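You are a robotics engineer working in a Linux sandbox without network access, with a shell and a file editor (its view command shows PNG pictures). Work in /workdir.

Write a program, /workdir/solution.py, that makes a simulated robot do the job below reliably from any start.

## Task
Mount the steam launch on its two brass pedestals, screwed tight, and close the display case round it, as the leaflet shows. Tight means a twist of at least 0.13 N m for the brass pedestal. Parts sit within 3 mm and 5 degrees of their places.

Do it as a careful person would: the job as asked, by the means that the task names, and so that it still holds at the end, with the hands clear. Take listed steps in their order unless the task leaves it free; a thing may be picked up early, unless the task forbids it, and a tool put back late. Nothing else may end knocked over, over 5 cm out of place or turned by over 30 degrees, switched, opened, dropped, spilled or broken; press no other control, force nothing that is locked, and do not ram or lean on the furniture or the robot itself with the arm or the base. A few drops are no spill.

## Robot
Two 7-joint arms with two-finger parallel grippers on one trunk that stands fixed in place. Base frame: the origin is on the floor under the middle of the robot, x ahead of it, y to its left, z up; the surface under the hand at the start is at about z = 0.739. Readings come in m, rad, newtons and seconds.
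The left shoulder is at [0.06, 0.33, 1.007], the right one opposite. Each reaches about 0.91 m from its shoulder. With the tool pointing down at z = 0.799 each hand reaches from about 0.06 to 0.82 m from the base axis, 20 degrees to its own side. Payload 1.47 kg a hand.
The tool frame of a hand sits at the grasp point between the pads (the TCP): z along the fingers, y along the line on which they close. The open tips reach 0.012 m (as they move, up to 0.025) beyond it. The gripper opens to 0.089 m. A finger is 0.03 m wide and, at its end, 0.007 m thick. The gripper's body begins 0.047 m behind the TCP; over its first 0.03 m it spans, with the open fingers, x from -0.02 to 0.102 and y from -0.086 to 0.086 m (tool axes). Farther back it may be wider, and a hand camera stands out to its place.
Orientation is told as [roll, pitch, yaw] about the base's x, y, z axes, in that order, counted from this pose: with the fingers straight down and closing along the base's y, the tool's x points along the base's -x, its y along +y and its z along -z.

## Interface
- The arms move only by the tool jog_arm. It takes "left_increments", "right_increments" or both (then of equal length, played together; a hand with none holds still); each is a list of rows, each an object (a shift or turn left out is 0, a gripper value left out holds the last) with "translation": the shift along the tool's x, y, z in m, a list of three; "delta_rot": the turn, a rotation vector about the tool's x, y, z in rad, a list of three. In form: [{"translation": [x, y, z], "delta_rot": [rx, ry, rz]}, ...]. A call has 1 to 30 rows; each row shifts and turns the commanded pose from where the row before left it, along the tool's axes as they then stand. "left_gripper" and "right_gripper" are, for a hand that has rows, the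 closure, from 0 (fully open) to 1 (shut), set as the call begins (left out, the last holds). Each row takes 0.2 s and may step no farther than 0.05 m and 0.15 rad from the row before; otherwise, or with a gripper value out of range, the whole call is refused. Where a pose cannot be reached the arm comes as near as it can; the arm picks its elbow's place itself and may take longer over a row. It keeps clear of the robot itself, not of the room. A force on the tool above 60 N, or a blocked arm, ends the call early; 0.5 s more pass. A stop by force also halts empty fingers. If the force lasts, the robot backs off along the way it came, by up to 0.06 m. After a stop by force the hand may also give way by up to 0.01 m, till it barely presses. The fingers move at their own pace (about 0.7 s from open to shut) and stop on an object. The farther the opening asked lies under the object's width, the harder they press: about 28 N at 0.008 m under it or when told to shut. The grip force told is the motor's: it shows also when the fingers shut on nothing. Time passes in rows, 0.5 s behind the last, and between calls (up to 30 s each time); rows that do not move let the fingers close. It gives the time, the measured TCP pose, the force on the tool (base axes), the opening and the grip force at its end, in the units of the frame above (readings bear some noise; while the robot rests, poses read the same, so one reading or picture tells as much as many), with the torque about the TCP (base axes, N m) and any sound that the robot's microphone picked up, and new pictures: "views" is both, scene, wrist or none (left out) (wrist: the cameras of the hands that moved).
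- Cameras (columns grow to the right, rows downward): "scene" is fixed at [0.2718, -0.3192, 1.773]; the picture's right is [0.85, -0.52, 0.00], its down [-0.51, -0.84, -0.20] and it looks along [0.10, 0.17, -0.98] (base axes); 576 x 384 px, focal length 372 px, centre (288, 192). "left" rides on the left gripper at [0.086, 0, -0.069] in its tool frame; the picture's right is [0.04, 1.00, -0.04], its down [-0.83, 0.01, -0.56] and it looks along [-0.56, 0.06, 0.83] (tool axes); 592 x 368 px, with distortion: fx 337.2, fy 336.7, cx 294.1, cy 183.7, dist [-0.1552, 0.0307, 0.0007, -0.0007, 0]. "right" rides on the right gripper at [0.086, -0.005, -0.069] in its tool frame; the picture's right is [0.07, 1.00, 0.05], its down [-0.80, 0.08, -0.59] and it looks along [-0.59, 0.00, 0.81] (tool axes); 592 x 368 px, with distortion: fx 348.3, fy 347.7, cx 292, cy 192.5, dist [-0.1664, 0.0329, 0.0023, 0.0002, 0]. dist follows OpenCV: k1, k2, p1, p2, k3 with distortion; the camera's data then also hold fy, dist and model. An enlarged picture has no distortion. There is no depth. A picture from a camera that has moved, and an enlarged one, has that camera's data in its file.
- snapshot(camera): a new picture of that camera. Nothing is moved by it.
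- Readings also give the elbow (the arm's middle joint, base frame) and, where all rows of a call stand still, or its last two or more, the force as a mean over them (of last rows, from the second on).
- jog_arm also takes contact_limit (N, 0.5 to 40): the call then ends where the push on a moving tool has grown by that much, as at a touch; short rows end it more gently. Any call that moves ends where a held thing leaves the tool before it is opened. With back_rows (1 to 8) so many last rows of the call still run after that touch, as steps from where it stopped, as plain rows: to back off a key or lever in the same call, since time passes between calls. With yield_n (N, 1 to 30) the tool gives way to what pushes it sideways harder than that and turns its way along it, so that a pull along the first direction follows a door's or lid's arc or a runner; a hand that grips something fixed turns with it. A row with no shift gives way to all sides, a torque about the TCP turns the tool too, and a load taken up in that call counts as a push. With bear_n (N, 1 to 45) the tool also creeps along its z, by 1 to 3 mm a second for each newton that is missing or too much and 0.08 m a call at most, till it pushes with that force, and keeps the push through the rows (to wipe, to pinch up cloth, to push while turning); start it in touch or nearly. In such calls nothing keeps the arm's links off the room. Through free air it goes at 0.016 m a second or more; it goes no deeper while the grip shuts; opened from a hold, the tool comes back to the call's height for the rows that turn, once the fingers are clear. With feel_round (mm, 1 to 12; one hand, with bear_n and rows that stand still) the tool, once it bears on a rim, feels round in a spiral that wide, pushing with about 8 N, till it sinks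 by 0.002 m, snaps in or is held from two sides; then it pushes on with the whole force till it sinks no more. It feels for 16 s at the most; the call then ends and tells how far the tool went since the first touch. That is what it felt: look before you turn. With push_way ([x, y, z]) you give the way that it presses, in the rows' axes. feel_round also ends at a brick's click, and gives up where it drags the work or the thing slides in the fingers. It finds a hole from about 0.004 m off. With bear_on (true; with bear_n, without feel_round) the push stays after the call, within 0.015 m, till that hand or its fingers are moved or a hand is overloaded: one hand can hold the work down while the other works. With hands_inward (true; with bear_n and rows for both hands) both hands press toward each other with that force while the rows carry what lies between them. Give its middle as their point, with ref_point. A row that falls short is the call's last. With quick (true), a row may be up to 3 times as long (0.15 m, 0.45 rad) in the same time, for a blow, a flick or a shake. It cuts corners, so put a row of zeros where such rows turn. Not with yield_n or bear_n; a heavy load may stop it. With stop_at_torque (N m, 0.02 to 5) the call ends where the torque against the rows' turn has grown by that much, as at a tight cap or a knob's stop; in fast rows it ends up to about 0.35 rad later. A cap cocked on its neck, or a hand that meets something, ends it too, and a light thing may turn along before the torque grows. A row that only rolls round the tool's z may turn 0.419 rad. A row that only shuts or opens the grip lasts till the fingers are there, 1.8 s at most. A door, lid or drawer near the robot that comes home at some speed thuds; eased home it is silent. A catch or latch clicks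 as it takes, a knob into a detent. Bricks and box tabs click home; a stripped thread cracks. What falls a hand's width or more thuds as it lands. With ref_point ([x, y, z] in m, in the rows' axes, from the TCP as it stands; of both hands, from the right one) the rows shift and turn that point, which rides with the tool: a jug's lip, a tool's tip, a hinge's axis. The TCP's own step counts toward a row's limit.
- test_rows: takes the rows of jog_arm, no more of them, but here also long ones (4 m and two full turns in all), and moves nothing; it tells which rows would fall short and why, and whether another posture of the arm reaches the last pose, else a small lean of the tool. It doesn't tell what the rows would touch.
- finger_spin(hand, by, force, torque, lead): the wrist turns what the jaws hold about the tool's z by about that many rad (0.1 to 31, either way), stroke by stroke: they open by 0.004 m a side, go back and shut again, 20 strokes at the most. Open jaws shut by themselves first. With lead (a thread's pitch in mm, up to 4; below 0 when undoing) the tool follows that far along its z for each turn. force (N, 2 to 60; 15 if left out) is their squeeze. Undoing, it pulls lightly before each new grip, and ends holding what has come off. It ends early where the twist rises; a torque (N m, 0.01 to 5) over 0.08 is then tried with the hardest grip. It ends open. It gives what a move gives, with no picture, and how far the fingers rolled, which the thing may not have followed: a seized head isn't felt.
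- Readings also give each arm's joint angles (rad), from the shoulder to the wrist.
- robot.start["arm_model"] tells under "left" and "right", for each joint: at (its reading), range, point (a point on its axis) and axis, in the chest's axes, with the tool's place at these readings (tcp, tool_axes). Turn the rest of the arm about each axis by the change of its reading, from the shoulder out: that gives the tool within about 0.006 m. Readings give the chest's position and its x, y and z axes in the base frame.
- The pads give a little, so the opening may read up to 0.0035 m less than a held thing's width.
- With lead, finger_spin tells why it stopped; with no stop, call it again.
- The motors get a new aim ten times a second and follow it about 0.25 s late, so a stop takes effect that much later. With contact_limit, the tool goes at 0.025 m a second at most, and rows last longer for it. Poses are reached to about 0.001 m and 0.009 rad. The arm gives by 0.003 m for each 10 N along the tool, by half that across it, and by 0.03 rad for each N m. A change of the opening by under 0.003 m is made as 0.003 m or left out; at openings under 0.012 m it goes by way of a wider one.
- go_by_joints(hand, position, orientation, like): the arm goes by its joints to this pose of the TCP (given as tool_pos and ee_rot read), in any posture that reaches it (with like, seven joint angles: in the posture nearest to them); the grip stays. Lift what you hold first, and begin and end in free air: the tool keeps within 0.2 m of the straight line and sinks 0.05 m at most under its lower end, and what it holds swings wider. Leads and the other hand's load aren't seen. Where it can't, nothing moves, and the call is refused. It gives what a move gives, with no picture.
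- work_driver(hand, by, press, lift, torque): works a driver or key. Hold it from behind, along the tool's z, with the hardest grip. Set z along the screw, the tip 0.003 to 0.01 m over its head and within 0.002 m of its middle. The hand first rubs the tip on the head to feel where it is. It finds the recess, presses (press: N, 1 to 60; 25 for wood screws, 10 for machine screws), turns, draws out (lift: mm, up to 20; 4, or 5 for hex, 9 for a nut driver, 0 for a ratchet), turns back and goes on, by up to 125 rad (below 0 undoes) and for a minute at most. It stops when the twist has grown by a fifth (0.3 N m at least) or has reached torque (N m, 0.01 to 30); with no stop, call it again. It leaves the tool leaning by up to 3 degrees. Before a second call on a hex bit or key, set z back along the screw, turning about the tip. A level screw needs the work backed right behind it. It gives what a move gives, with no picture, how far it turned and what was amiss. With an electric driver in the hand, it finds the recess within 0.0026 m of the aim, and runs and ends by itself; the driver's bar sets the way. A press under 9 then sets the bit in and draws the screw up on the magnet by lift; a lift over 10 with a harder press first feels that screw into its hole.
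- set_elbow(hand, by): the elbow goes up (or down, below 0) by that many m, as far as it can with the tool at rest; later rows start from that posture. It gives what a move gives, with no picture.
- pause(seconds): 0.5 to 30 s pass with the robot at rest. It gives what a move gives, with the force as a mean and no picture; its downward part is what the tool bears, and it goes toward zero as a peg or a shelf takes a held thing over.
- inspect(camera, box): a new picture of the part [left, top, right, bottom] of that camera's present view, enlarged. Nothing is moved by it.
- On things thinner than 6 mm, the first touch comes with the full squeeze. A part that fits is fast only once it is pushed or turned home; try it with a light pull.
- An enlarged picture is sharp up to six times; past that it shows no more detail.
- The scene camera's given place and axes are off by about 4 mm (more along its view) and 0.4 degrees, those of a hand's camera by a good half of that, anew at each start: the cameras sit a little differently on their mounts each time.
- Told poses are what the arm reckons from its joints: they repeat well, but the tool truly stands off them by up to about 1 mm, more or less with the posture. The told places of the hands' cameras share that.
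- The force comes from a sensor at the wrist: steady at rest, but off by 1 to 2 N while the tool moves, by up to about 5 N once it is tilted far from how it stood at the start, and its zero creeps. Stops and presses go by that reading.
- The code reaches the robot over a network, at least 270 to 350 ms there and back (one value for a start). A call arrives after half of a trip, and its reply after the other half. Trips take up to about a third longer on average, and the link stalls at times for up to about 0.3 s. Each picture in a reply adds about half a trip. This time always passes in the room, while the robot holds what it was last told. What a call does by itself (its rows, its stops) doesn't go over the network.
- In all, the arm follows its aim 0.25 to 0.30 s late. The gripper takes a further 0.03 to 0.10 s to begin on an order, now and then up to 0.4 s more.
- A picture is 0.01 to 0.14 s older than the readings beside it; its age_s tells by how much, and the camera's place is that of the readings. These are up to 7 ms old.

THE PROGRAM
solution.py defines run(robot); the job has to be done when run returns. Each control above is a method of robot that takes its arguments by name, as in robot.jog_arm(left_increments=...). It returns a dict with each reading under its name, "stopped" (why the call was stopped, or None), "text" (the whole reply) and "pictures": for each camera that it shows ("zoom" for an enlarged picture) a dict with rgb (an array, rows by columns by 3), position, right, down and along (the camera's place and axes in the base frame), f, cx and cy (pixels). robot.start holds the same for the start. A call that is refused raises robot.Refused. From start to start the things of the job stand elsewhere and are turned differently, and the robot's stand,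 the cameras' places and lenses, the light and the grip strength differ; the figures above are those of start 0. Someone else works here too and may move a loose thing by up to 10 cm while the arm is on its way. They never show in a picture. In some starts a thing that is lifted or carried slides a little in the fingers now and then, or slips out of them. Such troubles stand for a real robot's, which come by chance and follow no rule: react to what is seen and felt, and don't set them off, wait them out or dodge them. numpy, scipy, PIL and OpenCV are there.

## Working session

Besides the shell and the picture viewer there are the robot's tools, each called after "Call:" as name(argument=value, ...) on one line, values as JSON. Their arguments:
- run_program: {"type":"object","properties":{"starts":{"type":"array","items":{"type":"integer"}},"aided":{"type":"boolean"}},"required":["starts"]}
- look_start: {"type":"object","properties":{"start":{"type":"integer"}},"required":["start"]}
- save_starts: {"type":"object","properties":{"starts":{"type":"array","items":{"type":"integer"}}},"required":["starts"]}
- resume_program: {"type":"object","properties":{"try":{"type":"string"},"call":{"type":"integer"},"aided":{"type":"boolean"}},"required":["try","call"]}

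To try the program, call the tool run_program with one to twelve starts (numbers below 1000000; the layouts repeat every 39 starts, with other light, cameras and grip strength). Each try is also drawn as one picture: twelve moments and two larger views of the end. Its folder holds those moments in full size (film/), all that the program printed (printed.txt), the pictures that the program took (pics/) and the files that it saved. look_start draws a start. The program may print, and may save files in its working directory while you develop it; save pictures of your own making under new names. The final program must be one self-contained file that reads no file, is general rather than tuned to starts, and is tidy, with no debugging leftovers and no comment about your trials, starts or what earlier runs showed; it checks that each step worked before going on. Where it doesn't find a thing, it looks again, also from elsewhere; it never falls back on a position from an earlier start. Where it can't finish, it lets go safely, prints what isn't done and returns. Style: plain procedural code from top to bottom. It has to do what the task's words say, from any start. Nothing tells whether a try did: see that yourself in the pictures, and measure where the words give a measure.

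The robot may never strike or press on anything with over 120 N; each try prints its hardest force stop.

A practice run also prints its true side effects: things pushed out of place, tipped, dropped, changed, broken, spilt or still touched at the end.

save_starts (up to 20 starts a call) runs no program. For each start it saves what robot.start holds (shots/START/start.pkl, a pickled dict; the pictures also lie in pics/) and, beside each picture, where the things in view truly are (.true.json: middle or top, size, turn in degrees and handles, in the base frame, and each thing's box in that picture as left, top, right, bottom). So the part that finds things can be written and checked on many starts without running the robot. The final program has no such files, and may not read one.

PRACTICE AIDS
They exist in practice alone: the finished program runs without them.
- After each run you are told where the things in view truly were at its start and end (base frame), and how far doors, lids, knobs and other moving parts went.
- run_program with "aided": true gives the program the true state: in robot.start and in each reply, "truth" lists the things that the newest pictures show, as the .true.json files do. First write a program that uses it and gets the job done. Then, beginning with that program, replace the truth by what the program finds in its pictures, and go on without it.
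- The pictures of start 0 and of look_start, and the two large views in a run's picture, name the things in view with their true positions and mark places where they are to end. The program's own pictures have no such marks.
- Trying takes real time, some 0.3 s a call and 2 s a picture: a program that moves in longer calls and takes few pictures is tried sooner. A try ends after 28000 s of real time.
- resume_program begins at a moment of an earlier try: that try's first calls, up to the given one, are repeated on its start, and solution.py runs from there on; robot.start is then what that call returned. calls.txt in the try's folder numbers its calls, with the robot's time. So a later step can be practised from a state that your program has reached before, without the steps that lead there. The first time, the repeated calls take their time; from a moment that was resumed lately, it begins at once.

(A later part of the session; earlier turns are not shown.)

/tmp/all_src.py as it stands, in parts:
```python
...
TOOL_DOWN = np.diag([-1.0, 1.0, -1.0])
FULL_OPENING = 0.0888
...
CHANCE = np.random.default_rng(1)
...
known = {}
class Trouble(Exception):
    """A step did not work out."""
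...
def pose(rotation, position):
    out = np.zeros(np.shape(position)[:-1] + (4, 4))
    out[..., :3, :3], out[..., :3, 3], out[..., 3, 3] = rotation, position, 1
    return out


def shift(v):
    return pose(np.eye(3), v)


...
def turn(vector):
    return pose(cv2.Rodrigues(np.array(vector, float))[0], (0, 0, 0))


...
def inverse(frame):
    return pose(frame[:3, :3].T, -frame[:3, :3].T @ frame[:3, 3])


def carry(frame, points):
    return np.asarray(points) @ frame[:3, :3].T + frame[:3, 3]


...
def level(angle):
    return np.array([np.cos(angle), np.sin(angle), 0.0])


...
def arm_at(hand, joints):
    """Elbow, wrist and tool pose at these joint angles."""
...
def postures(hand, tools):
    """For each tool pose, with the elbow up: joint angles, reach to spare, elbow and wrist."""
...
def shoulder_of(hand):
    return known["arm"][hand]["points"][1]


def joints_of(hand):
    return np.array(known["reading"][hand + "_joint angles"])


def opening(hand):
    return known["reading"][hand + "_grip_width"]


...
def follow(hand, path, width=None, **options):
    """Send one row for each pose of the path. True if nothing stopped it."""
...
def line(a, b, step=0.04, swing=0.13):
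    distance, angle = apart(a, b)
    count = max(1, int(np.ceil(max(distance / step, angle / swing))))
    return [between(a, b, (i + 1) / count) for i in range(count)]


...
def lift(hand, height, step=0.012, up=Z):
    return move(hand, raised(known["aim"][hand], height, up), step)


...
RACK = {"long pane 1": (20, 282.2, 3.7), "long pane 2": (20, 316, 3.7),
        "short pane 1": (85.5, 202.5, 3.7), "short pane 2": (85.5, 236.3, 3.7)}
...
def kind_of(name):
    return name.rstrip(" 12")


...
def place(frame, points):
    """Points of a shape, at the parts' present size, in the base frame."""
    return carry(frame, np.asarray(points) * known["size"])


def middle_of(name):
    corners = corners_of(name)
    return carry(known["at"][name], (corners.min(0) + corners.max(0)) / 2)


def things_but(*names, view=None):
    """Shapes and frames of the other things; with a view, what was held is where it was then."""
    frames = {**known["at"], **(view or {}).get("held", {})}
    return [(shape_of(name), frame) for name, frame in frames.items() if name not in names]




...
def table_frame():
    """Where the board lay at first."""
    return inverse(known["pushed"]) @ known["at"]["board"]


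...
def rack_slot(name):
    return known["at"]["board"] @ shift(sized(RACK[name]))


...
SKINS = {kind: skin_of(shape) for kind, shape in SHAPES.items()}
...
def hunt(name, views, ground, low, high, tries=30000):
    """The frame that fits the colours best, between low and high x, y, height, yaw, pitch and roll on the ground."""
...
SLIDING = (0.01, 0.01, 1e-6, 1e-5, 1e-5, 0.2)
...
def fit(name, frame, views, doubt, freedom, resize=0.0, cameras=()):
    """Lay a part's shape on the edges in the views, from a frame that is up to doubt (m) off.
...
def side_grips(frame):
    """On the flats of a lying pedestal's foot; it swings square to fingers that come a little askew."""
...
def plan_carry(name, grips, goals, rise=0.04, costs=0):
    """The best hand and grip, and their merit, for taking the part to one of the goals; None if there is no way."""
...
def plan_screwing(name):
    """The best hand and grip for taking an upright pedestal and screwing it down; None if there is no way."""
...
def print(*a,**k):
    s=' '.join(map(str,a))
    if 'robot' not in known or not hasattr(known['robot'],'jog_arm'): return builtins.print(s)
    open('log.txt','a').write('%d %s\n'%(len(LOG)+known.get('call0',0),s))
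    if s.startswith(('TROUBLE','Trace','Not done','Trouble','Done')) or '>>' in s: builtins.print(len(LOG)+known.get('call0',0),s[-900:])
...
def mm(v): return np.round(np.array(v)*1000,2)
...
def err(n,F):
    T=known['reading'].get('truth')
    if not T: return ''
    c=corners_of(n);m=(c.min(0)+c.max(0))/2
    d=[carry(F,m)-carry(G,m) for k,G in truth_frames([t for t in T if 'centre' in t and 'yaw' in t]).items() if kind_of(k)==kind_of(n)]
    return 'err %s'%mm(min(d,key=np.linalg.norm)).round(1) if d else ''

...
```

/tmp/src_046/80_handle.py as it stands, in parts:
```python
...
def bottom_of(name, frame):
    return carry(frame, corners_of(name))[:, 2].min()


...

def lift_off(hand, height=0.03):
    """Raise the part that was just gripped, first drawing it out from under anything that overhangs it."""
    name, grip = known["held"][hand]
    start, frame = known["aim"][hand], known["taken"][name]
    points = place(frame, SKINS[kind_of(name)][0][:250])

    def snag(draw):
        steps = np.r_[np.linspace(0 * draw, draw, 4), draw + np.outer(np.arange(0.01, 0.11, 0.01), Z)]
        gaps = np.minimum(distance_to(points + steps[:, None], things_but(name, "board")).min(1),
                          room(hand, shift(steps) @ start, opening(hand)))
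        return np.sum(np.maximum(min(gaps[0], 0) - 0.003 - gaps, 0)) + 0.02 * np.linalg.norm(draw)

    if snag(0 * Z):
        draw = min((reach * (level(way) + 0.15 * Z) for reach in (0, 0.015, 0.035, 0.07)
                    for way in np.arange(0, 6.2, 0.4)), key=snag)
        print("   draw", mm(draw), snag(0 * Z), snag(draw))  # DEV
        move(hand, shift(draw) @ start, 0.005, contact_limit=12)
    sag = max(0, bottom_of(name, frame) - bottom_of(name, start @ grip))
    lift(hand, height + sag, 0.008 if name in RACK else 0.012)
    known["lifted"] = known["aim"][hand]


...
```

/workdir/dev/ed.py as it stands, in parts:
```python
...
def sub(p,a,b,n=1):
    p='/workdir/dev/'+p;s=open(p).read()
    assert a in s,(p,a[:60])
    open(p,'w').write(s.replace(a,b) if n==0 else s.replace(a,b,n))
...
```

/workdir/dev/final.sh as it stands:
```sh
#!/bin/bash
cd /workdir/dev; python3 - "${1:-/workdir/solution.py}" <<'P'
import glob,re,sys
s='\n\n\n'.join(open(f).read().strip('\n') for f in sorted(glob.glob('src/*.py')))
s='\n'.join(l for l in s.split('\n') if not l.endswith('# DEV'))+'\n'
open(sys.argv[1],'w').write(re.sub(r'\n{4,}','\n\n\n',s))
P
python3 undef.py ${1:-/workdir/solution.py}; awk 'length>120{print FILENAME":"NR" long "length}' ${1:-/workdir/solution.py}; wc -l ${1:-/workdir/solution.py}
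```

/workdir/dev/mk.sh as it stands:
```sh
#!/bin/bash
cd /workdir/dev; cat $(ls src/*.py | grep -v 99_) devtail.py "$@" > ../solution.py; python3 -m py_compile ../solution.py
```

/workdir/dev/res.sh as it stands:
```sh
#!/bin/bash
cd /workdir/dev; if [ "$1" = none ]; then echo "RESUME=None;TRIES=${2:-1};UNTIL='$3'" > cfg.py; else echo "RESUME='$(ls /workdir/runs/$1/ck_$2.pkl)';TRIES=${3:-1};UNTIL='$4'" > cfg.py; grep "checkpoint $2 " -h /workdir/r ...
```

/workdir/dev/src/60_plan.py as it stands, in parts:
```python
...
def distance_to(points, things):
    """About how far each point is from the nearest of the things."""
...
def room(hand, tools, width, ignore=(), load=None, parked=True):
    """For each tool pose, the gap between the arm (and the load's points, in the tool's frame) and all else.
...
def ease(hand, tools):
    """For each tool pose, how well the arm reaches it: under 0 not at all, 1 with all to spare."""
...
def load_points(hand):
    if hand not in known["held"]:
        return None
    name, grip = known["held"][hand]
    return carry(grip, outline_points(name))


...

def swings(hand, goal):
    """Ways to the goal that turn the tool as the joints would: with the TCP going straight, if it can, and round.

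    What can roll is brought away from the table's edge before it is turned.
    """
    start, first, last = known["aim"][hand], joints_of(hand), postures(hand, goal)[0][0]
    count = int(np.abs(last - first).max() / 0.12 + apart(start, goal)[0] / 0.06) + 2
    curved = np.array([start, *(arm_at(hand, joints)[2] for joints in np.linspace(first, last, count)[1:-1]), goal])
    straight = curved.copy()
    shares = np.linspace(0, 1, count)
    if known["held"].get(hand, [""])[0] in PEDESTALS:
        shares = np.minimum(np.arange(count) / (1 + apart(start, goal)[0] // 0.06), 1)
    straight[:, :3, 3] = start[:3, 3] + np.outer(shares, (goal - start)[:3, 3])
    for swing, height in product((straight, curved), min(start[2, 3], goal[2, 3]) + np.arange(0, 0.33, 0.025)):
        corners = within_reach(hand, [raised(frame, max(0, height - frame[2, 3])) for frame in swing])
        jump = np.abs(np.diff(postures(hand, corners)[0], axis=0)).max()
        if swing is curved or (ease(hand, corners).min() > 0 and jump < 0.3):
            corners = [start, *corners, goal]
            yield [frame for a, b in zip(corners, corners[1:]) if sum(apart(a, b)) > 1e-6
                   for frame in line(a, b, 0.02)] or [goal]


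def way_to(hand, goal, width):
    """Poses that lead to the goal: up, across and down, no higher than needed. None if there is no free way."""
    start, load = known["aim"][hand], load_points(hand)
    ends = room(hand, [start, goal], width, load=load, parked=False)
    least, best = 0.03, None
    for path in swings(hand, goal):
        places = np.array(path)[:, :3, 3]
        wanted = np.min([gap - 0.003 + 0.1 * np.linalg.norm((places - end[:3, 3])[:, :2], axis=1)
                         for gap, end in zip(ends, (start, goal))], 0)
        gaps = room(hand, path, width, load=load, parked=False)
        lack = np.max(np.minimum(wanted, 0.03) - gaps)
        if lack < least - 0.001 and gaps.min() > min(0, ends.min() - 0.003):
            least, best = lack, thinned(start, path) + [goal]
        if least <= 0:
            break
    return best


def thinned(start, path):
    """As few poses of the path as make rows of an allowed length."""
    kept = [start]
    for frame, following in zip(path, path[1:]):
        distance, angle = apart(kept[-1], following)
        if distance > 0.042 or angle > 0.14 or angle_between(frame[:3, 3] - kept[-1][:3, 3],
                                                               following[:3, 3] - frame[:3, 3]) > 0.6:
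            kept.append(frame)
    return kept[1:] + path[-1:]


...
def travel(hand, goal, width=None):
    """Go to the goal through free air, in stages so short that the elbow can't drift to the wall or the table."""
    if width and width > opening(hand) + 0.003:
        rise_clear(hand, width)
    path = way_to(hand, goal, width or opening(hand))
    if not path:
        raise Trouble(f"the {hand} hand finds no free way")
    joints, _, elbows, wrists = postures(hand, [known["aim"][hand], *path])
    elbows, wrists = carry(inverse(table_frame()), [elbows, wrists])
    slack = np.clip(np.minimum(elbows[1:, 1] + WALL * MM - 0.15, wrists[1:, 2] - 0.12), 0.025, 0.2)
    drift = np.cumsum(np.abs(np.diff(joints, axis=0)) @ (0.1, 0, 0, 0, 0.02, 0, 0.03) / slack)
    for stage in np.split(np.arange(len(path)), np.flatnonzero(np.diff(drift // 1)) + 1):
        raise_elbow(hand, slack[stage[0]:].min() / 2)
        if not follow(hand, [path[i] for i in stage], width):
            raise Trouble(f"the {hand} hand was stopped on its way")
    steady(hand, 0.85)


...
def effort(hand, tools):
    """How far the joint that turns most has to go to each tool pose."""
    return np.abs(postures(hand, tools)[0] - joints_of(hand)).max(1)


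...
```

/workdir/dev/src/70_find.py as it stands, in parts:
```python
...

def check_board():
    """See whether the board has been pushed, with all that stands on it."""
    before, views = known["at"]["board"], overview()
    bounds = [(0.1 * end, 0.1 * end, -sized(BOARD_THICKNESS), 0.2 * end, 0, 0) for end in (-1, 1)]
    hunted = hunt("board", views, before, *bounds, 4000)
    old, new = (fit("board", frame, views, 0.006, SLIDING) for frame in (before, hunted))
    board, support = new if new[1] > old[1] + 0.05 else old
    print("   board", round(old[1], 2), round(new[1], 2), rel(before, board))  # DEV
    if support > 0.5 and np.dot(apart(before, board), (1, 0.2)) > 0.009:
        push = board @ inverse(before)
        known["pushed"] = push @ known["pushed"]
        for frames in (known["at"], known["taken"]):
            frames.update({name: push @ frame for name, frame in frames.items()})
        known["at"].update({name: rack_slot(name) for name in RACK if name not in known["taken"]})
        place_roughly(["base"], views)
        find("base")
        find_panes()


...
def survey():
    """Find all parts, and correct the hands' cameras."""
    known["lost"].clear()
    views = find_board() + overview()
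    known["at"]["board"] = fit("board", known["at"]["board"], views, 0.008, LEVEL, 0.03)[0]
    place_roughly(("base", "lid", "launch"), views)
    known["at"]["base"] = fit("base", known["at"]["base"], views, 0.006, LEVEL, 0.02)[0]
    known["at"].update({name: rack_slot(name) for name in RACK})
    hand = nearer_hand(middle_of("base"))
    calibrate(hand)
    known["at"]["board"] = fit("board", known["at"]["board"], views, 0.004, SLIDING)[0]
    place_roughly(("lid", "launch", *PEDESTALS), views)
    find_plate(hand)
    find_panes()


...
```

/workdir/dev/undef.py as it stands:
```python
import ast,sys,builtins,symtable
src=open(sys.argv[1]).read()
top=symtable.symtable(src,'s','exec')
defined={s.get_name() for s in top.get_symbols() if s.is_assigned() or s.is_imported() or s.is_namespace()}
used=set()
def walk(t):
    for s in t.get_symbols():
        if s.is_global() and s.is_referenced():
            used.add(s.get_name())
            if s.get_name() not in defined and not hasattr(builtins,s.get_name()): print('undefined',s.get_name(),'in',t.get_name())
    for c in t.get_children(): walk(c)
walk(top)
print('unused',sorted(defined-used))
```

```bash
cd /workdir/dev && python3 - <<'E'
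from ed import sub,fn
sub('src/70_find.py','''def check_board():''','''def fit_board(views, near):
    """The best of the fits from all round a frame: the rack's edges repeat, so a single one may go astray."""
    starts = [near @ shift(0.012 * np.array([x, y, 0])) for x in range(-1, 2) for y in range(-4, 5)]
    return max((fit("board", frame, views, 0.006, SLIDING) for frame in starts), key=lambda found: found[1])


def check_board():''')
sub('src/70_find.py','''    hunted = hunt("board", views, before, *bounds, 4000)
    old, new = (fit("board", frame, views, 0.006, SLIDING) for frame in (before, hunted))
''','''    old = fit("board", before, views, 0.006, SLIDING)
    new = fit_board(views, hunt("board", views, before, *bounds, 4000))
''')
sub('src/70_find.py','''    known["at"]["board"] = fit("board", known["at"]["board"], views, 0.004, SLIDING)[0]
''','''    known["at"]["board"], support = fit_board(views, known["at"]["board"])
    print("board", round(support, 2), err("board", known["at"]["board"]))  # DEV
    if support < 0.7:
        raise Trouble("the board does not lie where it seemed to")
    known["at"].update({name: rack_slot(name) for name in RACK})
''')
sub('src/80_handle.py','''def lift_off(hand, height=0.03):''','''def way_inward(hand, height):
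    """Poses that raise the held part that high and bring it away from the table's edge; none if there is no room."""
    name, grip = known["held"][hand]
    start, table = known["aim"][hand], table_frame()
    points = place(start @ grip, SKINS[kind_of(name)][0])
    wanted = min(-0.06 - carry(inverse(table), points.mean(0))[0], 0.09)
    for reach, aside, first in product(np.arange(wanted, 0.01, -0.015), (0, -0.7, 0.7), (0.25, 0.6, 1)):
        steps = np.linspace(first * height * Z, table[:3, :3] @ (reach, aside * reach, height), 8)
        tools = shift(steps) @ start
        gaps = np.minimum(distance_to(points + steps[:, None], things_but(name)).min(1), room(hand, tools, opening(hand)))
        if np.all(gaps > np.linspace(0.003, 0.012, 8)):
            print("   inward", name, mm(wanted), mm(reach), aside, first)  # DEV
            return line(start, tools[0], 0.012) + line(tools[0], tools[-1], 0.016)
    return []


def lift_off(hand, height=0.03):''')
sub('src/80_handle.py','''    sag = max(0, bottom_of(name, frame) - bottom_of(name, start @ grip))
    lift(hand, height + sag, 0.008 if name in RACK else 0.012)
''','''    height += max(0, bottom_of(name, frame) - bottom_of(name, start @ grip))
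    if path := name not in RACK and way_inward(hand, height):
        follow(hand, path)
    else:
        lift(hand, height, 0.008 if name in RACK else 0.012)
''')
sub('src/60_plan.py','''def swings(hand, goal):''','''def swings(hand, start, first, goal):''')
sub('src/60_plan.py','''    start, first, last = known["aim"][hand], joints_of(hand), postures(hand, goal)[0][0]
    count''','''    last = postures(hand, goal)[0][0]
    count''')
sub('src/60_plan.py','''def way_to(hand, goal, width):
    """Poses that lead to the goal: up, across and down, no higher than needed. None if there is no free way."""
    start, load = known["aim"][hand], load_points(hand)
''','''def way_to(hand, goal, width, start=None):
    """Poses that lead to the goal: up, across and down, no higher than needed. None if there is no free way."""
    start, first = (known["aim"][hand], joints_of(hand)) if start is None else (start, postures(hand, start)[0][0])
    load = load_points(hand)
''')
sub('src/60_plan.py','for path in swings(hand, goal):','for path in swings(hand, start, first, goal):')
sub('src/60_plan.py','''def thinned(start, path):''','''def detour(hand, goal, width):
    """A way to the goal by a roomy pose beside the direct way. None if there is none."""
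    joints = np.linspace(joints_of(hand), postures(hand, goal)[0][0], 400)
    asides = CHANCE.normal(size=(400, 3)) * 0.08
    stops = shift(asides) @ np.array([arm_at(hand, angles)[2] for angles in joints])
    merit = (np.minimum(room(hand, stops, width, load=load_points(hand), parked=False), 0.06)
             - 0.1 * np.linalg.norm(asides, axis=1) - (ease(hand, stops) < 0.1))
    for stop in stops[np.argsort(-merit)[:48:2]]:
        if (there := way_to(hand, stop, width)) and (onward := way_to(hand, goal, width, stop)):
            print("   detour", hand, mm(stop[:3, 3]))  # DEV
            return there + onward
    return None


def thinned(start, path):''')
sub('src/60_plan.py','''    path = way_to(hand, goal, width or opening(hand))
''','''    path = way_to(hand, goal, width or opening(hand)) or detour(hand, goal, width or opening(hand))
''')
E
./r <<'E'
import time
V,L=load('047_start103')
hand='right'
side=-1
options = np.array([(out, yaw) for out in np.arange(-0.3, 0.8, 0.1) for yaw in np.arange(0, 6.2, 0.3)])
poses = [shift(shoulder_of(hand) + 0.31 * level(side * out) + 0.06 * Z) @ turn(yaw * Z) @ pose(TOOL_DOWN, (0, 0, 0)) for out, yaw in options]
merit = (options[:, 0] + 2 * ease(hand, poses) - 0.3 * effort(hand, poses) + 100 * np.minimum(room(hand, poses, FULL_OPENING), 0.05))
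goal=poses[np.argmax(merit)]
for i in range(5):
    t=time.time();p=detour(hand,goal,.088);print(len(p),mm(room(hand,p,.088,parked=False)).round(),time.time()-t)
E
```

```text
   detour right [ 397.13 -382.27 1092.77]
43 [ 11.  13.  16.  20.  19.  16.  14.  12.  10.   9.   7.   7.   6.   7.   7.   8.  10.  12.  15.  18.  22.  26.  31.  36.  41.  46.  52.  58.  64.  69.  75.
  80.  85.  90.  94.  98.  98. 105. 105.  91.  73.  57.  57.] 1.9072046279907227
   detour right [ 391.93 -380.26 1086.31]
43 [ 11.  13.  16.  20.  19.  16.  14.  12.  10.   8.   7.   6.   6.   6.   6.   7.   9.  11.  14.  17.  20.  24.  29.  34.  39.  45.  50.  56.  62.  68.  74.
  79.  85.  89.  94.  98.  98. 105. 105.  91.  73.  57.  57.] 1.3471262454986572
   detour right [ 384.87 -360.65 1053.97]
49 [  1.   2.   4.   7.  11.  17.  16.  14.  12.  10.   8.   7.   7.   6.   6.   7.   8.   9.  11.  14.  17.  21.  25.  29.  34.  39.  45.  51.  57.  62.  68.
  74.  80.  85.  90.  90.  90.  90.  94.  99. 104. 109. 108. 100.  89.  78.  67.  57.  57.] 0.7181706428527832
   detour right [ 378.28 -394.02 1063.48]
42 [ 12.  14.  18.  20.  17.  14.  11.   9.   7.   5.   3.   2.   1.   1.   2.   2.   4.   6.   9.  12.  16.  21.  26.  31.  37.  44.  50.  57.  64.  71.  77.
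  84.  90.  95. 101. 105. 105. 107.  92.  74.  57.  57.] 0.7432456016540527
   detour right [ 409.11 -342.73 1078.35]
48 [  1.   1.   3.   6.  11.  17.  15.  13.  11.  10.   9.   8.   8.   9.  10.  12.  14.  17.  20.  24.  28.  33.  38.  43.  49.  54.  60.  66.  71.  76.  81.
  81.  81.  84.  87.  90.  94.  98. 102. 106. 111. 105.  97.  86.  76.  66.  57.  57.] 1.3106908798217773
```

```bash
cd /workdir/dev && ./r <<'E' 2>&1 | grep -v "plan "
import time,os
for run in ['047_start108','047_start110','047_start103','045_start32','045_start34','045_start35','045_start36','045_start37','045_start38','045_start53','045_start58','036_start21','036_start27','035_start23']:
    V,L=load(run); ck(run,'survey')
    for name,plan in (('launch',plan_launch),('pedestal 1',lambda n: plan_screwing(n) or plan_carry(n,side_grips(known['at'][n]),[]))):
        p=plan(name)
        if not p: print(run,'no plan');continue
        hand,g=p[:2]
        known['aim'][hand]=known['at'][name]@g['tool'];known['held']={hand:(name,inverse(g['tool']))};known['reading'][hand+'_grip_width']=g['width']
        t=time.time();w=way_inward(hand,0.04 if name=='launch' else .03)
        print(run,name,mm(carry(inverse(known['at']['board']),middle_of(name))).round(),round(known['at'][name][2,2],2),len(w),round(time.time()-t,1))
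        known['held']={}
E
```

```text
   inward launch 90.0 90.0 0.7 0.6
047_start108 launch [-154.  -78.   40.] 1.0 10 0.1
047_start108 pedestal 1 [ -60. -158.   14.] 0.43 0 0.0
   inward launch 90.0 75.0 -0.7 0.25
047_start110 launch [-150.  118.   40.] 1.0 8 0.2
   inward pedestal 1 23.72 23.72 0 0.25
047_start110 pedestal 1 [-82. -72.  13.] 0.21 4 0.0
   inward launch 52.28 52.28 -0.7 0.25
047_start103 launch [-105.  205.   39.] 1.0 6 0.0
   inward pedestal 1 40.46 10.46 0 0.25
047_start103 pedestal 1 [ -99. -133.   18.] 0.94 3 0.4
   inward launch 90.0 75.0 -0.7 0.25
045_start32 launch [-150.  118.   39.] 1.0 8 0.2
   inward pedestal 1 24.24 24.24 0 0.25
045_start32 pedestal 1 [-83. -73.  12.] 0.12 4 0.0
   inward launch 68.87 68.87 0 0.25
045_start34 launch [-130.  102.   39.] 1.0 6 0.0
045_start34 no plan
   inward launch 65.85 35.85 0.7 0.6
045_start35 launch [-119.  185.   38.] 1.0 6 0.3
   inward pedestal 1 21.87 21.87 0 0.25
045_start35 pedestal 1 [ -82. -172.   16.] 1.0 3 0.0
   inward launch 76.38 61.38 0 0.25
045_start36 launch [-139.  151.   25.] 0.77 6 0.1
   inward pedestal 1 78.73 78.73 0 0.6
045_start36 pedestal 1 [-137.  -15.   12.] 0.02 7 0.0
   inward launch 30.81 30.81 0 0.25
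045_start37 launch [-89. 171.  42.] 1.0 4 0.0
045_start37 pedestal 1 [ -43. -159.   13.] 0.06 0 0.0
   inward launch 57.9 57.9 -0.7 0.6
045_start38 launch [-118.  120.   40.] 1.0 8 0.1
   inward pedestal 1 90.0 15.0 0 0.25
045_start38 pedestal 1 [-198.  133.    1.] 0.25 3 1.0
   inward launch 52.85 52.85 0 0.6
045_start53 launch [-114.   42.   40.] 1.0 7 0.0
   inward pedestal 1 26.18 26.18 0 0.25
045_start53 pedestal 1 [ -86. -127.   17.] 1.0 4 0.0
   inward launch 25.11 25.11 0 0.6
045_start58 launch [-85.  56.  44.] 1.0 5 0.0
045_start58 pedestal 1 [ -51. -155.   16.] 0.66 0 0.0
036_start21 no plan
036_start21 pedestal 1 [ -46. -159.   14.] -0.16 0 0.0
   inward launch 72.43 72.43 0 0.6
036_start27 launch [-138.  120.   23.] 0.59 8 0.0
036_start27 pedestal 1 [ -9. -24.  13.] 0.32 0 0.0
   inward launch 53.56 53.56 0.7 0.25
035_start23 launch [-117.  120.   21.] 0.62 6 0.1
   inward pedestal 1 28.13 28.13 0 0.25
035_start23 pedestal 1 [ -88. -136.   15.] 1.0 4 0.0
```

```bash
cd /workdir/dev && ./final.sh /tmp/final.py && ./res.sh none 6
```

```text
unused ['run', 'skin_of']
/tmp/final.py:1854 long 122
2449 /tmp/final.py
```

Call:
run_program(starts=[112,113,114,115,116,117,118,119,120,121,123,105], aided=true)

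```text
start 112: the program ran to its end; ended at 1046 s after 457 calls; force stops 0; side effects: none; picture: runs/048_start112/film.png
truly, at the start (base frame, m): display case base middle [0.489, 0.089, 0.823], turned 80.0 degrees; model steam launch middle [0.294, 0.169, 0.795], turned -96.0 degrees; display case lid middle [0.439, -0.226, 0.772], turned 178.0 degrees; long pane middle [0.426, 0.401, 0.816], turned 4.0 degrees; short pane middle [0.499, 0.324, 0.816], turned 4.0 degrees; long pane middle [0.428, 0.367, 0.816], turned 4.0 degrees; short pane middle [0.502, 0.29, 0.816], turned 4.0 degrees; brass pedestal middle [0.283, -0.028, 0.768], turned -29.0 degrees; brass pedestal middle [0.534, -0.106, 0.768], turned 10.0 degrees; display case project board middle [0.43, 0.077, 0.76], turned -86.0 degrees; display case leaflet middle [0.762, 0.187, 0.877], turned -95.0 degrees
truly, at the end (base frame, m): display case base middle [0.49, 0.089, 0.823], turned 80.0 degrees; model steam launch middle [0.49, 0.089, 0.834], turned 80.0 degrees; display case lid middle [0.49, 0.089, 0.901], turned -100.0 degrees; long pane middle [0.54, 0.081, 0.834], turned -100.0 degrees; short pane middle [0.466, -0.038, 0.834], turned -10.0 degrees; long pane middle [0.441, 0.098, 0.834], turned -100.0 degrees; short pane middle [0.513, 0.217, 0.834], turned -10.0 degrees; brass pedestal middle [0.482, 0.046, 0.792], turned 171.0 degrees; brass pedestal middle [0.498, 0.132, 0.792], turned 97.0 degrees; blue club t-shirt middle [0.613, 0.638, 0.783], its own corners (two of the hem, then the upper outer ends) [[0.608, 0.719, 0.749], [0.635, 0.646, 0.749], [0.517, 0.611, 0.749], [0.679, 0.707, 0.75]], the middle of its top edge [0.571, 0.541, 0.749], 17%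 lying open; laundry basket middle [0.602, 0.646, 0.786], turned -174.0 degrees
457 Done

start 113: the program ran to its end; ended at 982 s after 414 calls; force stops 0; side effects: none; picture: runs/048_start113/film.png
truly, at the start (base frame, m): display case base middle [0.537, -0.078, 0.825], turned -96.0 degrees; model steam launch middle [0.381, 0.125, 0.797], turned -40.0 degrees; display case lid middle [0.461, -0.393, 0.774], turned -127.0 degrees; long pane middle [0.531, 0.241, 0.818], turned -6.0 degrees; short pane middle [0.589, 0.155, 0.818], turned -6.0 degrees; long pane middle [0.528, 0.207, 0.818], turned -6.0 degrees; short pane middle [0.586, 0.121, 0.818], turned -6.0 degrees; brass pedestal middle [0.423, -0.195, 0.77], turned 110.0 degrees; brass pedestal middle [0.383, -0.235, 0.774], turned 49.0 degrees; display case project board middle [0.481, -0.072, 0.763], turned -96.0 degrees
truly, at the end (base frame, m): display case base middle [0.54, -0.078, 0.825], turned -96.0 degrees; model steam launch middle [0.54, -0.078, 0.835], turned -96.0 degrees; display case lid middle [0.539, -0.078, 0.9], turned -96.0 degrees; long pane middle [0.491, -0.072, 0.835], turned -96.0 degrees; short pane middle [0.553, 0.049, 0.835], turned -6.0 degrees; long pane middle [0.589, -0.084, 0.835], turned 84.0 degrees; short pane middle [0.526, -0.204, 0.835], turned -6.0 degrees; brass pedestal middle [0.535, -0.12, 0.794], turned 11.0 degrees
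414 Done

start 114: the program ran to its end; ended at 1556 s after 651 calls; force stops 0; side effects: none; picture: runs/048_start114/film.png
truly, at the start (base frame, m): display case base middle [0.624, 0.197, 0.817], turned -86.0 degrees; model steam launch middle [0.388, 0.33, 0.775], turned 127.0 degrees; display case lid middle [0.602, -0.141, 0.767], turned -154.0 degrees; long pane middle [0.517, 0.517, 0.81], turned 10.0 degrees; short pane middle [0.595, 0.451, 0.81], turned 10.0 degrees; long pane middle [0.522, 0.484, 0.81], turned 10.0 degrees; short pane middle [0.601, 0.417, 0.81], turned 10.0 degrees; brass pedestal middle [0.42, 0.165, 0.763], turned -16.0 degrees; brass pedestal middle [0.535, 0.054, 0.763], turned -36.0 degrees; display case project board middle [0.552, 0.204, 0.756], turned -80.0 degrees
truly, at the end (base frame, m): display case base middle [0.625, 0.196, 0.817], turned -86.0 degrees; model steam launch middle [0.625, 0.195, 0.827], turned -86.0 degrees; display case lid middle [0.625, 0.196, 0.892], turned 94.0 degrees; long pane middle [0.674, 0.199, 0.827], turned -86.0 degrees; short pane middle [0.634, 0.07, 0.827], turned 4.0 degrees; long pane middle [0.576, 0.192, 0.827], turned -86.0 degrees; short pane middle [0.616, 0.322, 0.827], turned 4.0 degrees; brass pedestal middle [0.622, 0.238, 0.787], turned 143.0 degrees
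144 Trouble: the pedestal 2 slipped out of the fingers
426 Trouble: the lid slipped out of the fingers
471 Trouble: there is no view of the base
472 Trouble: there is no view of the board
514 Trouble: the lid slipped out of the fingers
556 Trouble: the lid slipped out of the fingers
651 Done

start 115: the program ran to its end; ended at 1287 s after 535 calls; force stops 0; side effects: none; picture: runs/048_start115/film.png
truly, at the start (base frame, m): display case base middle [0.55, 0.016, 0.821], turned -93.0 degrees; model steam launch middle [0.386, 0.193, 0.795], turned -80.0 degrees; display case lid middle [0.507, -0.304, 0.769], turned -164.0 degrees; long pane middle [0.487, 0.351, 0.813], turned 2.0 degrees; short pane middle [0.559, 0.271, 0.813], turned 2.0 degrees; long pane middle [0.489, 0.316, 0.813], turned 2.0 degrees; short pane middle [0.56, 0.237, 0.813], turned 2.0 degrees; brass pedestal middle [0.318, -0.067, 0.757], turned -136.0 degrees; brass pedestal middle [0.445, -0.135, 0.765], turned 42.0 degrees; display case project board middle [0.482, 0.026, 0.758], turned -88.0 degrees
truly, at the end (base frame, m): display case base middle [0.55, 0.017, 0.821], turned -94.0 degrees; model steam launch middle [0.551, 0.017, 0.831], turned -94.0 degrees; display case lid middle [0.55, 0.017, 0.898], turned -94.0 degrees; long pane middle [0.601, 0.014, 0.831], turned -94.0 degrees; short pane middle [0.541, -0.113, 0.831], turned 176.0 degrees; long pane middle [0.5, 0.02, 0.831], turned -94.0 degrees; short pane middle [0.558, 0.147, 0.831], turned -4.0 degrees; brass pedestal middle [0.553, 0.06, 0.79], turned 101.0 degrees
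439 Trouble: the lid slipped out of the fingers
473 Trouble: the lid slipped out of the fingers
535 Done

start 116: the program ran to its end; ended at 1337 s after 521 calls; force stops 0; side effects: none; picture: runs/048_start116/film.png
truly, at the start (base frame, m): display case base middle [0.561, 0.066, 0.817], turned -97.0 degrees; model steam launch middle [0.397, 0.162, 0.789], turned 98.0 degrees; display case lid middle [0.596, -0.293, 0.766], turned 17.0 degrees; long pane middle [0.508, 0.374, 0.81], turned 7.0 degrees; short pane middle [0.584, 0.304, 0.81], turned 7.0 degrees; long pane middle [0.513, 0.34, 0.81], turned 7.0 degrees; short pane middle [0.589, 0.269, 0.81], turned 7.0 degrees; brass pedestal middle [0.308, 0.169, 0.75], turned -51.0 degrees; brass pedestal middle [0.476, -0.118, 0.762], turned 6.0 degrees; display case project board middle [0.53, 0.058, 0.755], turned -83.0 degrees; display case leaflet middle [0.816, 0.185, 0.872], turned -79.0 degrees
truly, at the end (base frame, m): display case base middle [0.559, 0.066, 0.817], turned -98.0 degrees; model steam launch middle [0.56, 0.066, 0.827], turned -98.0 degrees; display case lid middle [0.56, 0.067, 0.892], turned 82.0 degrees; long pane middle [0.608, 0.059, 0.827], turned -98.0 degrees; short pane middle [0.543, -0.06, 0.827], turned -8.0 degrees; long pane middle [0.51, 0.073, 0.827], turned -98.0 degrees; short pane middle [0.576, 0.192, 0.827], turned -8.0 degrees; brass pedestal middle [0.554, 0.024, 0.786], turned 139.0 degrees; brass pedestal middle [0.565, 0.109, 0.786], turned 87.0 degrees
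69 Trouble: the pedestal 1 slipped out of the fingers
198 Trouble: the pedestal 1 has moved
292 Trouble: the launch slipped out of the fingers
521 Done

start 117: the program ran to its end; ended at 1414 s after 544 calls; force stops 0; side effects: the hand isn't clear of plinth; picture: runs/048_start117/film.png
truly, at the start (base frame, m): display case base middle [0.437, -0.066, 0.817], turned -80.0 degrees; model steam launch middle [0.271, 0.125, 0.789], turned 87.0 degrees; display case lid middle [0.392, -0.388, 0.766], turned 6.0 degrees; long pane middle [0.449, 0.261, 0.81], turned -3.0 degrees; short pane middle [0.511, 0.176, 0.81], turned -3.0 degrees; long pane middle [0.447, 0.227, 0.81], turned -3.0 degrees; short pane middle [0.509, 0.142, 0.81], turned -3.0 degrees; brass pedestal middle [0.466, 0.12, 0.763], turned 97.0 degrees; brass pedestal middle [0.308, -0.197, 0.763], turned 23.0 degrees; display case project board middle [0.412, -0.054, 0.755], turned -93.0 degrees
truly, at the end (base frame, m): display case base middle [0.437, -0.066, 0.817], turned -80.0 degrees; model steam launch middle [0.271, 0.125, 0.789], turned 87.0 degrees; display case lid middle [0.392, -0.388, 0.766], turned 6.0 degrees; long pane middle [0.449, 0.261, 0.81], turned -3.0 degrees; short pane middle [0.511, 0.177, 0.81], turned -3.0 degrees; long pane middle [0.447, 0.226, 0.81], turned -3.0 degrees; short pane middle [0.509, 0.145, 0.81], turned -3.0 degrees; brass pedestal middle [0.541, 0.059, 0.763], turned -172.0 degrees; brass pedestal middle [0.444, -0.108, 0.787], turned -29.0 degrees; display case project board middle [0.412, -0.054, 0.755], turned -93.0 degrees; display case leaflet middle [0.766, -0.07, 0.872], turned -85.0 degrees
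71 Trouble: the pedestal 1 has moved
175 Trouble: there is no way to carry the pedestal 2
327 Trouble: there is no way to carry the pedestal 2
396 Trouble: there is no way to carry the pedestal 2
475 Trouble: there is no way to carry the pedestal 2
544 Trouble: there is no way to carry the pedestal 2

start 118: the program ran to its end; ended at 1292 s after 542 calls; force stops 0; side effects: none; picture: runs/048_start118/film.png
truly, at the start (base frame, m): display case base middle [0.571, -0.05, 0.828], turned -96.0 degrees; model steam launch middle [0.433, 0.13, 0.783], turned -140.0 degrees; display case lid middle [0.516, -0.354, 0.777], turned 77.0 degrees; long pane middle [0.615, 0.268, 0.821], turned -13.0 degrees; short pane middle [0.662, 0.174, 0.821], turned -13.0 degrees; long pane middle [0.607, 0.235, 0.821], turned -13.0 degrees; short pane middle [0.654, 0.14, 0.821], turned -13.0 degrees; brass pedestal middle [0.433, -0.128, 0.773], turned 105.0 degrees; brass pedestal middle [0.405, -0.306, 0.773], turned 68.0 degrees; display case project board middle [0.524, -0.039, 0.766], turned -103.0 degrees
truly, at the end (base frame, m): display case base middle [0.571, -0.049, 0.828], turned -96.0 degrees; model steam launch middle [0.571, -0.05, 0.838], turned -96.0 degrees; display case lid middle [0.571, -0.049, 0.904], turned 84.0 degrees; long pane middle [0.522, -0.044, 0.838], turned -96.0 degrees; short pane middle [0.585, 0.079, 0.838], turned -6.0 degrees; long pane middle [0.621, -0.054, 0.838], turned 84.0 degrees; short pane middle [0.557, -0.177, 0.838], turned -6.0 degrees; brass pedestal middle [0.567, -0.092, 0.798], turned -142.0 degrees; brass pedestal middle [0.576, -0.006, 0.797], turned 136.0 degrees
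167 Trouble: the pedestal 2 has moved
542 Done

start 119: the program ran to its end; ended at 999 s after 422 calls; force stops 0; side effects: none; picture: runs/048_start119/film.png
truly, at the start (base frame, m): display case base middle [0.517, 0.122, 0.809], turned -81.0 degrees; model steam launch middle [0.278, 0.094, 0.771], turned 105.0 degrees; display case lid middle [0.43, -0.168, 0.759], turned -174.0 degrees; long pane middle [0.454, 0.42, 0.802], turned 3.0 degrees; short pane middle [0.523, 0.344, 0.802], turned 3.0 degrees; long pane middle [0.455, 0.387, 0.802], turned 3.0 degrees; short pane middle [0.524, 0.312, 0.802], turned 3.0 degrees; brass pedestal middle [0.316, 0.241, 0.756], turned 74.0 degrees; brass pedestal middle [0.363, -0.027, 0.759], turned 153.0 degrees; display case project board middle [0.45, 0.108, 0.749], turned -87.0 degrees
truly, at the end (base frame, m): display case base middle [0.519, 0.122, 0.809], turned -81.0 degrees; model steam launch middle [0.519, 0.122, 0.819], turned -81.0 degrees; display case lid middle [0.52, 0.122, 0.884], turned 99.0 degrees; long pane middle [0.567, 0.128, 0.819], turned -81.0 degrees; short pane middle [0.538, -0.002, 0.819], turned 9.0 degrees; long pane middle [0.471, 0.115, 0.819], turned -81.0 degrees; short pane middle [0.5, 0.245, 0.819], turned 9.0 degrees
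422 Done

start 120: the program ran to its end; ended at 1602 s after 636 calls; force stops 0; side effects: none; picture: runs/048_start120/film.png
truly, at the start (base frame, m): display case base middle [0.621, 0.051, 0.815], turned -72.0 degrees; model steam launch middle [0.403, 0.114, 0.769], turned 78.0 degrees; display case lid middle [0.622, -0.261, 0.763], turned 21.0 degrees; long pane middle [0.514, 0.371, 0.808], turned 13.0 degrees; short pane middle [0.6, 0.305, 0.808], turned 13.0 degrees; long pane middle [0.522, 0.337, 0.808], turned 13.0 degrees; short pane middle [0.608, 0.271, 0.808], turned 13.0 degrees; brass pedestal middle [0.445, -0.057, 0.759], turned 71.0 degrees; brass pedestal middle [0.569, -0.097, 0.759], turned -2.0 degrees; display case project board middle [0.568, 0.045, 0.751], turned -77.0 degrees; laundry basket middle [0.669, 0.633, 0.782], turned -167.0 degrees; blue club t-shirt middle [0.681, 0.627, 0.774], its own corners (two of the hem, then the upper outer ends) [[0.667, 0.706, 0.74], [0.702, 0.636, 0.74], [0.589, 0.588, 0.74], [0.739, 0.702, 0.741]], the middle of its top edge [0.651, 0.525, 0.74], 17% lying open
truly, at the end (base frame, m): display case base middle [0.62, 0.053, 0.815], turned -71.0 degrees; model steam launch middle [0.62, 0.053, 0.826], turned -71.0 degrees; display case lid middle [0.619, 0.054, 0.894], turned -71.0 degrees; long pane middle [0.571, 0.037, 0.826], turned -71.0 degrees; short pane middle [0.576, 0.179, 0.826], turned 19.0 degrees; long pane middle [0.668, 0.071, 0.826], turned 109.0 degrees; short pane middle [0.663, -0.071, 0.826], turned -161.0 degrees
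66 Trouble: the pedestal 1 has moved
114 Trouble: the pedestal 2 slipped out of the fingers
297 Trouble: the pedestal 2 does not go on its stud
530 Trouble: the lid slipped out of the fingers
565 Trouble: the lid slipped out of the fingers
636 Done

start 121: the program ran to its end; ended at 1062 s after 492 calls; force stops 0; side effects: none; picture: runs/048_start121/film.png
truly, at the start (base frame, m): display case base middle [0.552, 0.135, 0.824], turned -99.0 degrees; model steam launch middle [0.363, 0.029, 0.795], turned -96.0 degrees; display case lid middle [0.597, -0.212, 0.771], turned 107.0 degrees; long pane middle [0.521, 0.454, 0.817], turned 1.0 degrees; short pane middle [0.592, 0.371, 0.817], turned 1.0 degrees; long pane middle [0.521, 0.418, 0.817], turned 1.0 degrees; short pane middle [0.593, 0.335, 0.817], turned 1.0 degrees; brass pedestal middle [0.35, 0.251, 0.767], turned -23.0 degrees; brass pedestal middle [0.462, -0.192, 0.767], turned -17.0 degrees; display case project board middle [0.509, 0.122, 0.76], turned -89.0 degrees
truly, at the end (base frame, m): display case base middle [0.553, 0.136, 0.824], turned -99.0 degrees; model steam launch middle [0.553, 0.135, 0.835], turned -99.0 degrees; display case lid middle [0.553, 0.136, 0.903], turned -99.0 degrees; long pane middle [0.604, 0.128, 0.835], turned -99.0 degrees; short pane middle [0.533, 0.004, 0.835], turned -9.0 degrees; long pane middle [0.502, 0.144, 0.835], turned -99.0 degrees; short pane middle [0.573, 0.268, 0.835], turned -9.0 degrees
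492 Done

start 123: the program did not end by itself; ended at 697 s after 272 calls; force stops 0; side effects: none; picture: runs/048_start123/film.png
truly, at the start (base frame, m): display case base middle [0.6, 0.079, 0.82], turned -76.0 degrees; model steam launch middle [0.401, 0.241, 0.792], turned 90.0 degrees; display case lid middle [0.605, -0.276, 0.768], turned -91.0 degrees; long pane middle [0.536, 0.412, 0.813], turned 6.0 degrees; short pane middle [0.613, 0.338, 0.813], turned 6.0 degrees; long pane middle [0.54, 0.377, 0.813], turned 6.0 degrees; short pane middle [0.617, 0.304, 0.813], turned 6.0 degrees; brass pedestal middle [0.452, 0.002, 0.765], turned -36.0 degrees; brass pedestal middle [0.48, -0.092, 0.765], turned 73.0 degrees; display case project board middle [0.553, 0.087, 0.757], turned -84.0 degrees; display case leaflet middle [0.847, 0.009, 0.873], turned -85.0 degrees
truly, at the end (base frame, m): display case base middle [0.6, 0.079, 0.82], turned -76.0 degrees; model steam launch middle [0.601, 0.079, 0.831], turned -76.0 degrees; display case lid middle [0.605, -0.276, 0.768], turned -91.0 degrees; long pane middle [0.536, 0.412, 0.813], turned 6.0 degrees; short pane middle [0.613, 0.338, 0.813], turned 6.0 degrees; long pane middle [0.54, 0.377, 0.813], turned 6.0 degrees; short pane middle [0.599, 0.234, 0.809], turned 11.0 degrees; brass pedestal middle [0.611, 0.037, 0.789], turned 24.0 degrees; brass pedestal middle [0.59, 0.121, 0.789], turned -85.0 degrees; display case project board middle [0.553, 0.087, 0.757], turned -84.0 degrees; display case leaflet middle [0.847, 0.009, 0.873], turned -85.0 degrees
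262 Trouble: the short pane 1 slipped out of the fingers

start 105: the program ran to its end; ended at 1110 s after 473 calls; force stops 0; side effects: none; picture: runs/048_start105/film.png
truly, at the start (base frame, m): display case base middle [0.655, -0.192, 0.828], turned -96.0 degrees; model steam launch middle [0.428, -0.039, 0.782], turned -123.0 degrees; display case lid middle [0.547, -0.5, 0.775], turned 152.0 degrees; long pane middle [0.593, 0.159, 0.82], turned -5.0 degrees; short pane middle [0.655, 0.07, 0.82], turned -5.0 degrees; long pane middle [0.59, 0.124, 0.82], turned -5.0 degrees; short pane middle [0.652, 0.035, 0.82], turned -5.0 degrees; brass pedestal middle [0.535, -0.193, 0.771], turned -65.0 degrees; brass pedestal middle [0.497, -0.305, 0.771], turned -39.0 degrees; display case project board middle [0.545, -0.169, 0.763], turned -95.0 degrees
truly, at the end (base frame, m): display case base middle [0.657, -0.19, 0.828], turned -96.0 degrees; model steam launch middle [0.657, -0.191, 0.838], turned -96.0 degrees; display case lid middle [0.657, -0.191, 0.906], turned -96.0 degrees; long pane middle [0.709, -0.195, 0.838], turned 84.0 degrees; short pane middle [0.645, -0.323, 0.838], turned -6.0 degrees; long pane middle [0.606, -0.185, 0.838], turned -96.0 degrees; short pane middle [0.67, -0.058, 0.838], turned -6.0 degrees; brass pedestal middle [0.653, -0.235, 0.796], turned 178.0 degrees; brass pedestal middle [0.662, -0.146, 0.796], turned -52.0 degrees
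438 Trouble: the lid does not sit in its place
473 Done
```

```bash
cd /workdir/runs/048_start123 && ls; tail -5 log.txt | cut -c1-200; tail -3 printed.txt; tail -12 calls.txt | tr '\n' ';'; free -m; cat /sys/fs/cgroup/memory.max 2>/dev/null; echo; cd ../048_start117; grep -n "pedestal 2\|Trouble" log.txt | sed -n 1,60p | cut -c1-170
```

```text
calls.txt
ck_board.pkl
ck_launch.pkl
ck_p1.pkl
ck_p2.pkl
ck_peds.pkl
ck_secure.pkl
ck_survey.pkl
ck_t262.pkl
film
film.png
log.txt
pics
printed.txt
solution.py
255    plan short pane 1 [('left', -0.44, 0.0), ('right', -3.73, 1.13)]
257    glance short pane 1 [0.86] [ 0.   -0.23 -0.  ] mm [ 0.  0. -0.] mrad err [ 0.2 -0.1 -0. ]
260    grip short pane 1 left 2.7 2.95 0 [-0.26  0.29 -0.06] mm [-3.3  0.2 -2.4] mrad [-0.2  0.6  0.4]
262 Trouble: the short pane 1 slipped out of the fingers
262 == checkpoint t262 call 262 t 673.6 cpu 85
262 Trouble: the short pane 1 slipped out of the fingers
261 671.0 s jog_arm;262 673.6 s jog_arm;263 675.1 s jog_arm;264 676.5 s jog_arm;265 679.0 s jog_arm;266 679.3 s snapshot;267 683.5 s jog_arm;268 683.8 s snapshot;269 690.9 s jog_arm;270 691.2 s snapshot;271 696.0 s jog_arm;272 696.3 s snapshot;               total        used        free      shared  buff/cache   available
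Mem:            3983         396        2669          13        1158        3587
Swap:              0           0           0

23:54    hunt pedestal 2 0.54 [ 38. 181.   4.] 0.9
35:71 Trouble: the pedestal 1 has moved
44:104 measure pedestal 2 left 0.93 err [-1.  -0.4 -1.1] -0.001
45:104    plan pedestal 2 []
46:104    plan pedestal 2 [('right', -2.52, 1.32), ('left', -3.69, 1.32)]
49:110    glance pedestal 2 [1.0] [1.62 0.63 0.72] mm [0. 0. 0.] mrad err [-0.4  0.8  0.2]
50:113    grip pedestal 2 right 24.0 23.89 0 [0.78 0.27 0.32] mm [-5.7 -2.8 -3.2] mrad [ 0.4 -0.1  0.8]
53:128 measure pedestal 2 left 0.96 err [-0.5  0.1 -1.2] 0.003
54:128    plan pedestal 2 []
55:128    plan pedestal 2 [('left', -0.32, 0.25), ('right', -0.32, 0.25), ('right', -1.36, 0.5)]
56:131    glance pedestal 2 [0.97] [ 0.18 -0.21 -0.18] mm [-0. -0. -0.] mrad err [-0.6 -0.1 -1.4]
57:134    grip pedestal 2 left 23.7 23.89 0 [ 0.18 -0.28 -0.21] mm [2.5 4.9 2.4] mrad [ 0.  -0.2  0.2]
59:146 measure pedestal 2 left 0.95 err [-0.7 -0.4 -1.2] 0.003
60:146    plan pedestal 2 []
61:146    plan pedestal 2 [('left', -0.26, 0.22), ('right', -0.26, 0.22), ('right', -2.07, 1.1)]
62:148    glance pedestal 2 [0.96] [ 0.08 -0.16 -0.14] mm [-0.  0.  0.] mrad err [-0.7 -0.6 -1.4]
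63:151    grip pedestal 2 left 23.7 23.89 0 [-0.19  0.45  0.14] mm [-1.  -2.   0.9] mrad [-0.6  0.   0.1]
65:163 measure pedestal 2 left 0.93 err [-0.3 -0.1 -1. ] -0.002
66:163    plan pedestal 2 []
67:163    plan pedestal 2 [('left', -0.39, 0.27), ('right', -0.39, 0.27), ('right', -2.06, 1.1)]
68:165    glance pedestal 2 [0.93] [-0.42 -0.42  0.13] mm [0. 0. 0.] mrad err [-0.2  0.  -1.6]
69:168    grip pedestal 2 left 24.0 23.89 0 [ 0.42 -0.39 -0.15] mm [ 0.8 -5.   1. ] mrad [-0.3 -0.7  0.4]
71:175 Trouble: there is no way to carry the pedestal 2
107:263 measure pedestal 2 left 0.95 err [-0.7 -0.4 -1.6] 0.001
108:263    plan pedestal 2 []
109:263    plan pedestal 2 [('left', -0.36, 0.25), ('right', -0.36, 0.25)]
110:265    glance pedestal 2 [0.95] [-0.17  0.67  0.22] mm [0. 0. 0.] mrad err [-0.3 -0.2 -1.1]
111:268    grip pedestal 2 left 24.0 23.89 0 [ 0.28 -0.45 -0.29] mm [ 4.3 -2.   1. ] mrad [-0.7 -0.1  0.8]
113:280 measure pedestal 2 left 0.96 err [-0.4  0.1 -1.3] 0.004
114:280    plan pedestal 2 []
115:280    plan pedestal 2 [('left', -0.35, 0.25), ('right', -0.35, 0.25), ('right', -2.08, 1.1)]
116:282    glance pedestal 2 [0.97] [ 0.19 -0.18 -0.08] mm [ 0.  0. -0.] mrad err [-0.6  0.  -1.5]
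117:285    grip pedestal 2 left 23.7 23.89 0 [ 0.19 -0.57 -0.16] mm [ 2.4 -0.   0.4] mrad [-0.6 -0.2  0.2]
119:298 measure pedestal 2 left 0.95 err [-0.3 -0.4 -1.2] 0.003
120:298    plan pedestal 2 []
121:298    plan pedestal 2 [('left', -0.32, 0.24), ('right', -0.32, 0.24), ('right', -2.05, 1.1)]
122:300    glance pedestal 2 [0.96] [-0.17 -0.18  0.13] mm [0. 0. 0.] mrad err [-0.3 -0.3 -1.4]
123:303    grip pedestal 2 left 23.7 23.89 0 [0.49 0.35 0.27] mm [ 1.8 -0.  -1.4] mrad [-0.6  0.1  0.7]
125:315 measure pedestal 2 left 0.96 err [-0.3 -0.2 -1.6] 0.004
126:315    plan pedestal 2 []
127:315    plan pedestal 2 [('left', -0.45, 0.27), ('right', -0.45, 0.27), ('right', -2.07, 1.1)]
128:317    glance pedestal 2 [0.98] [ 0.05 -0.05 -0.02] mm [ 0.  0. -0.] mrad err [-0.4 -0.2 -1.6]
129:320    grip pedestal 2 left 24.0 23.89 0 [ 0.55 -0.18 -1.18] mm [ 3.8  5.2 -3. ] mrad [-0.6  0.   0.5]
131:327 Trouble: there is no way to carry the pedestal 2
133:333 measure pedestal 2 left 0.96 err [-0.8 -0.4 -1.2] 0.004
134:333    plan pedestal 2 []
135:333    plan pedestal 2 [('left', -0.28, 0.23), ('right', -0.28, 0.23), ('right', -1.43, 0.5)]
136:335    glance pedestal 2 [0.97] [ 0.22 -0.17 -0.03] mm [0. 0. 0.] mrad err [-1.  -0.5 -1.4]
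137:338    grip pedestal 2 left 23.7 23.89 0 [ 0.51 -0.4  -0.58] mm [4.  2.  2.1] mrad [-0.3  0.   0.7]
139:350 measure pedestal 2 left 0.94 err [-1.   0.1 -1.4] 0.003
140:350    plan pedestal 2 []
141:350    plan pedestal 2 [('left', -0.35, 0.25), ('right', -0.35, 0.25), ('right', -1.46, 0.5)]
142:352    glance pedestal 2 [0.96] [ 0.1  -0.16 -0.04] mm [0. 0. 0.] mrad err [-1.   0.  -1.5]
143:355    grip pedestal 2 left 23.7 23.89 0 [-0.4  -0.09 -0.06] mm [-4.3 -2.  -1. ] mrad [-0.5 -0.4  0.7]
145:367 measure pedestal 2 left 0.95 err [-0.6 -0.5 -1. ] 0.003
146:367    plan pedestal 2 []
147:367    plan pedestal 2 [('left', -0.31, 0.25), ('right', -0.31, 0.25)]
148:369    glance pedestal 2 [0.95] [-0.4  -0.34  0.21] mm [0. 0. 0.] mrad err [-0.5 -0.2 -1.5]
149:372    grip pedestal 2 left 23.7 23.89 0 [-0.15  0.14 -0.02] mm [0.8 2.  1.1] mrad [-0.5 -0.2  0.9]
151:384 measure pedestal 2 left 0.93 err [-1.   0.2 -1. ] -0.003
```

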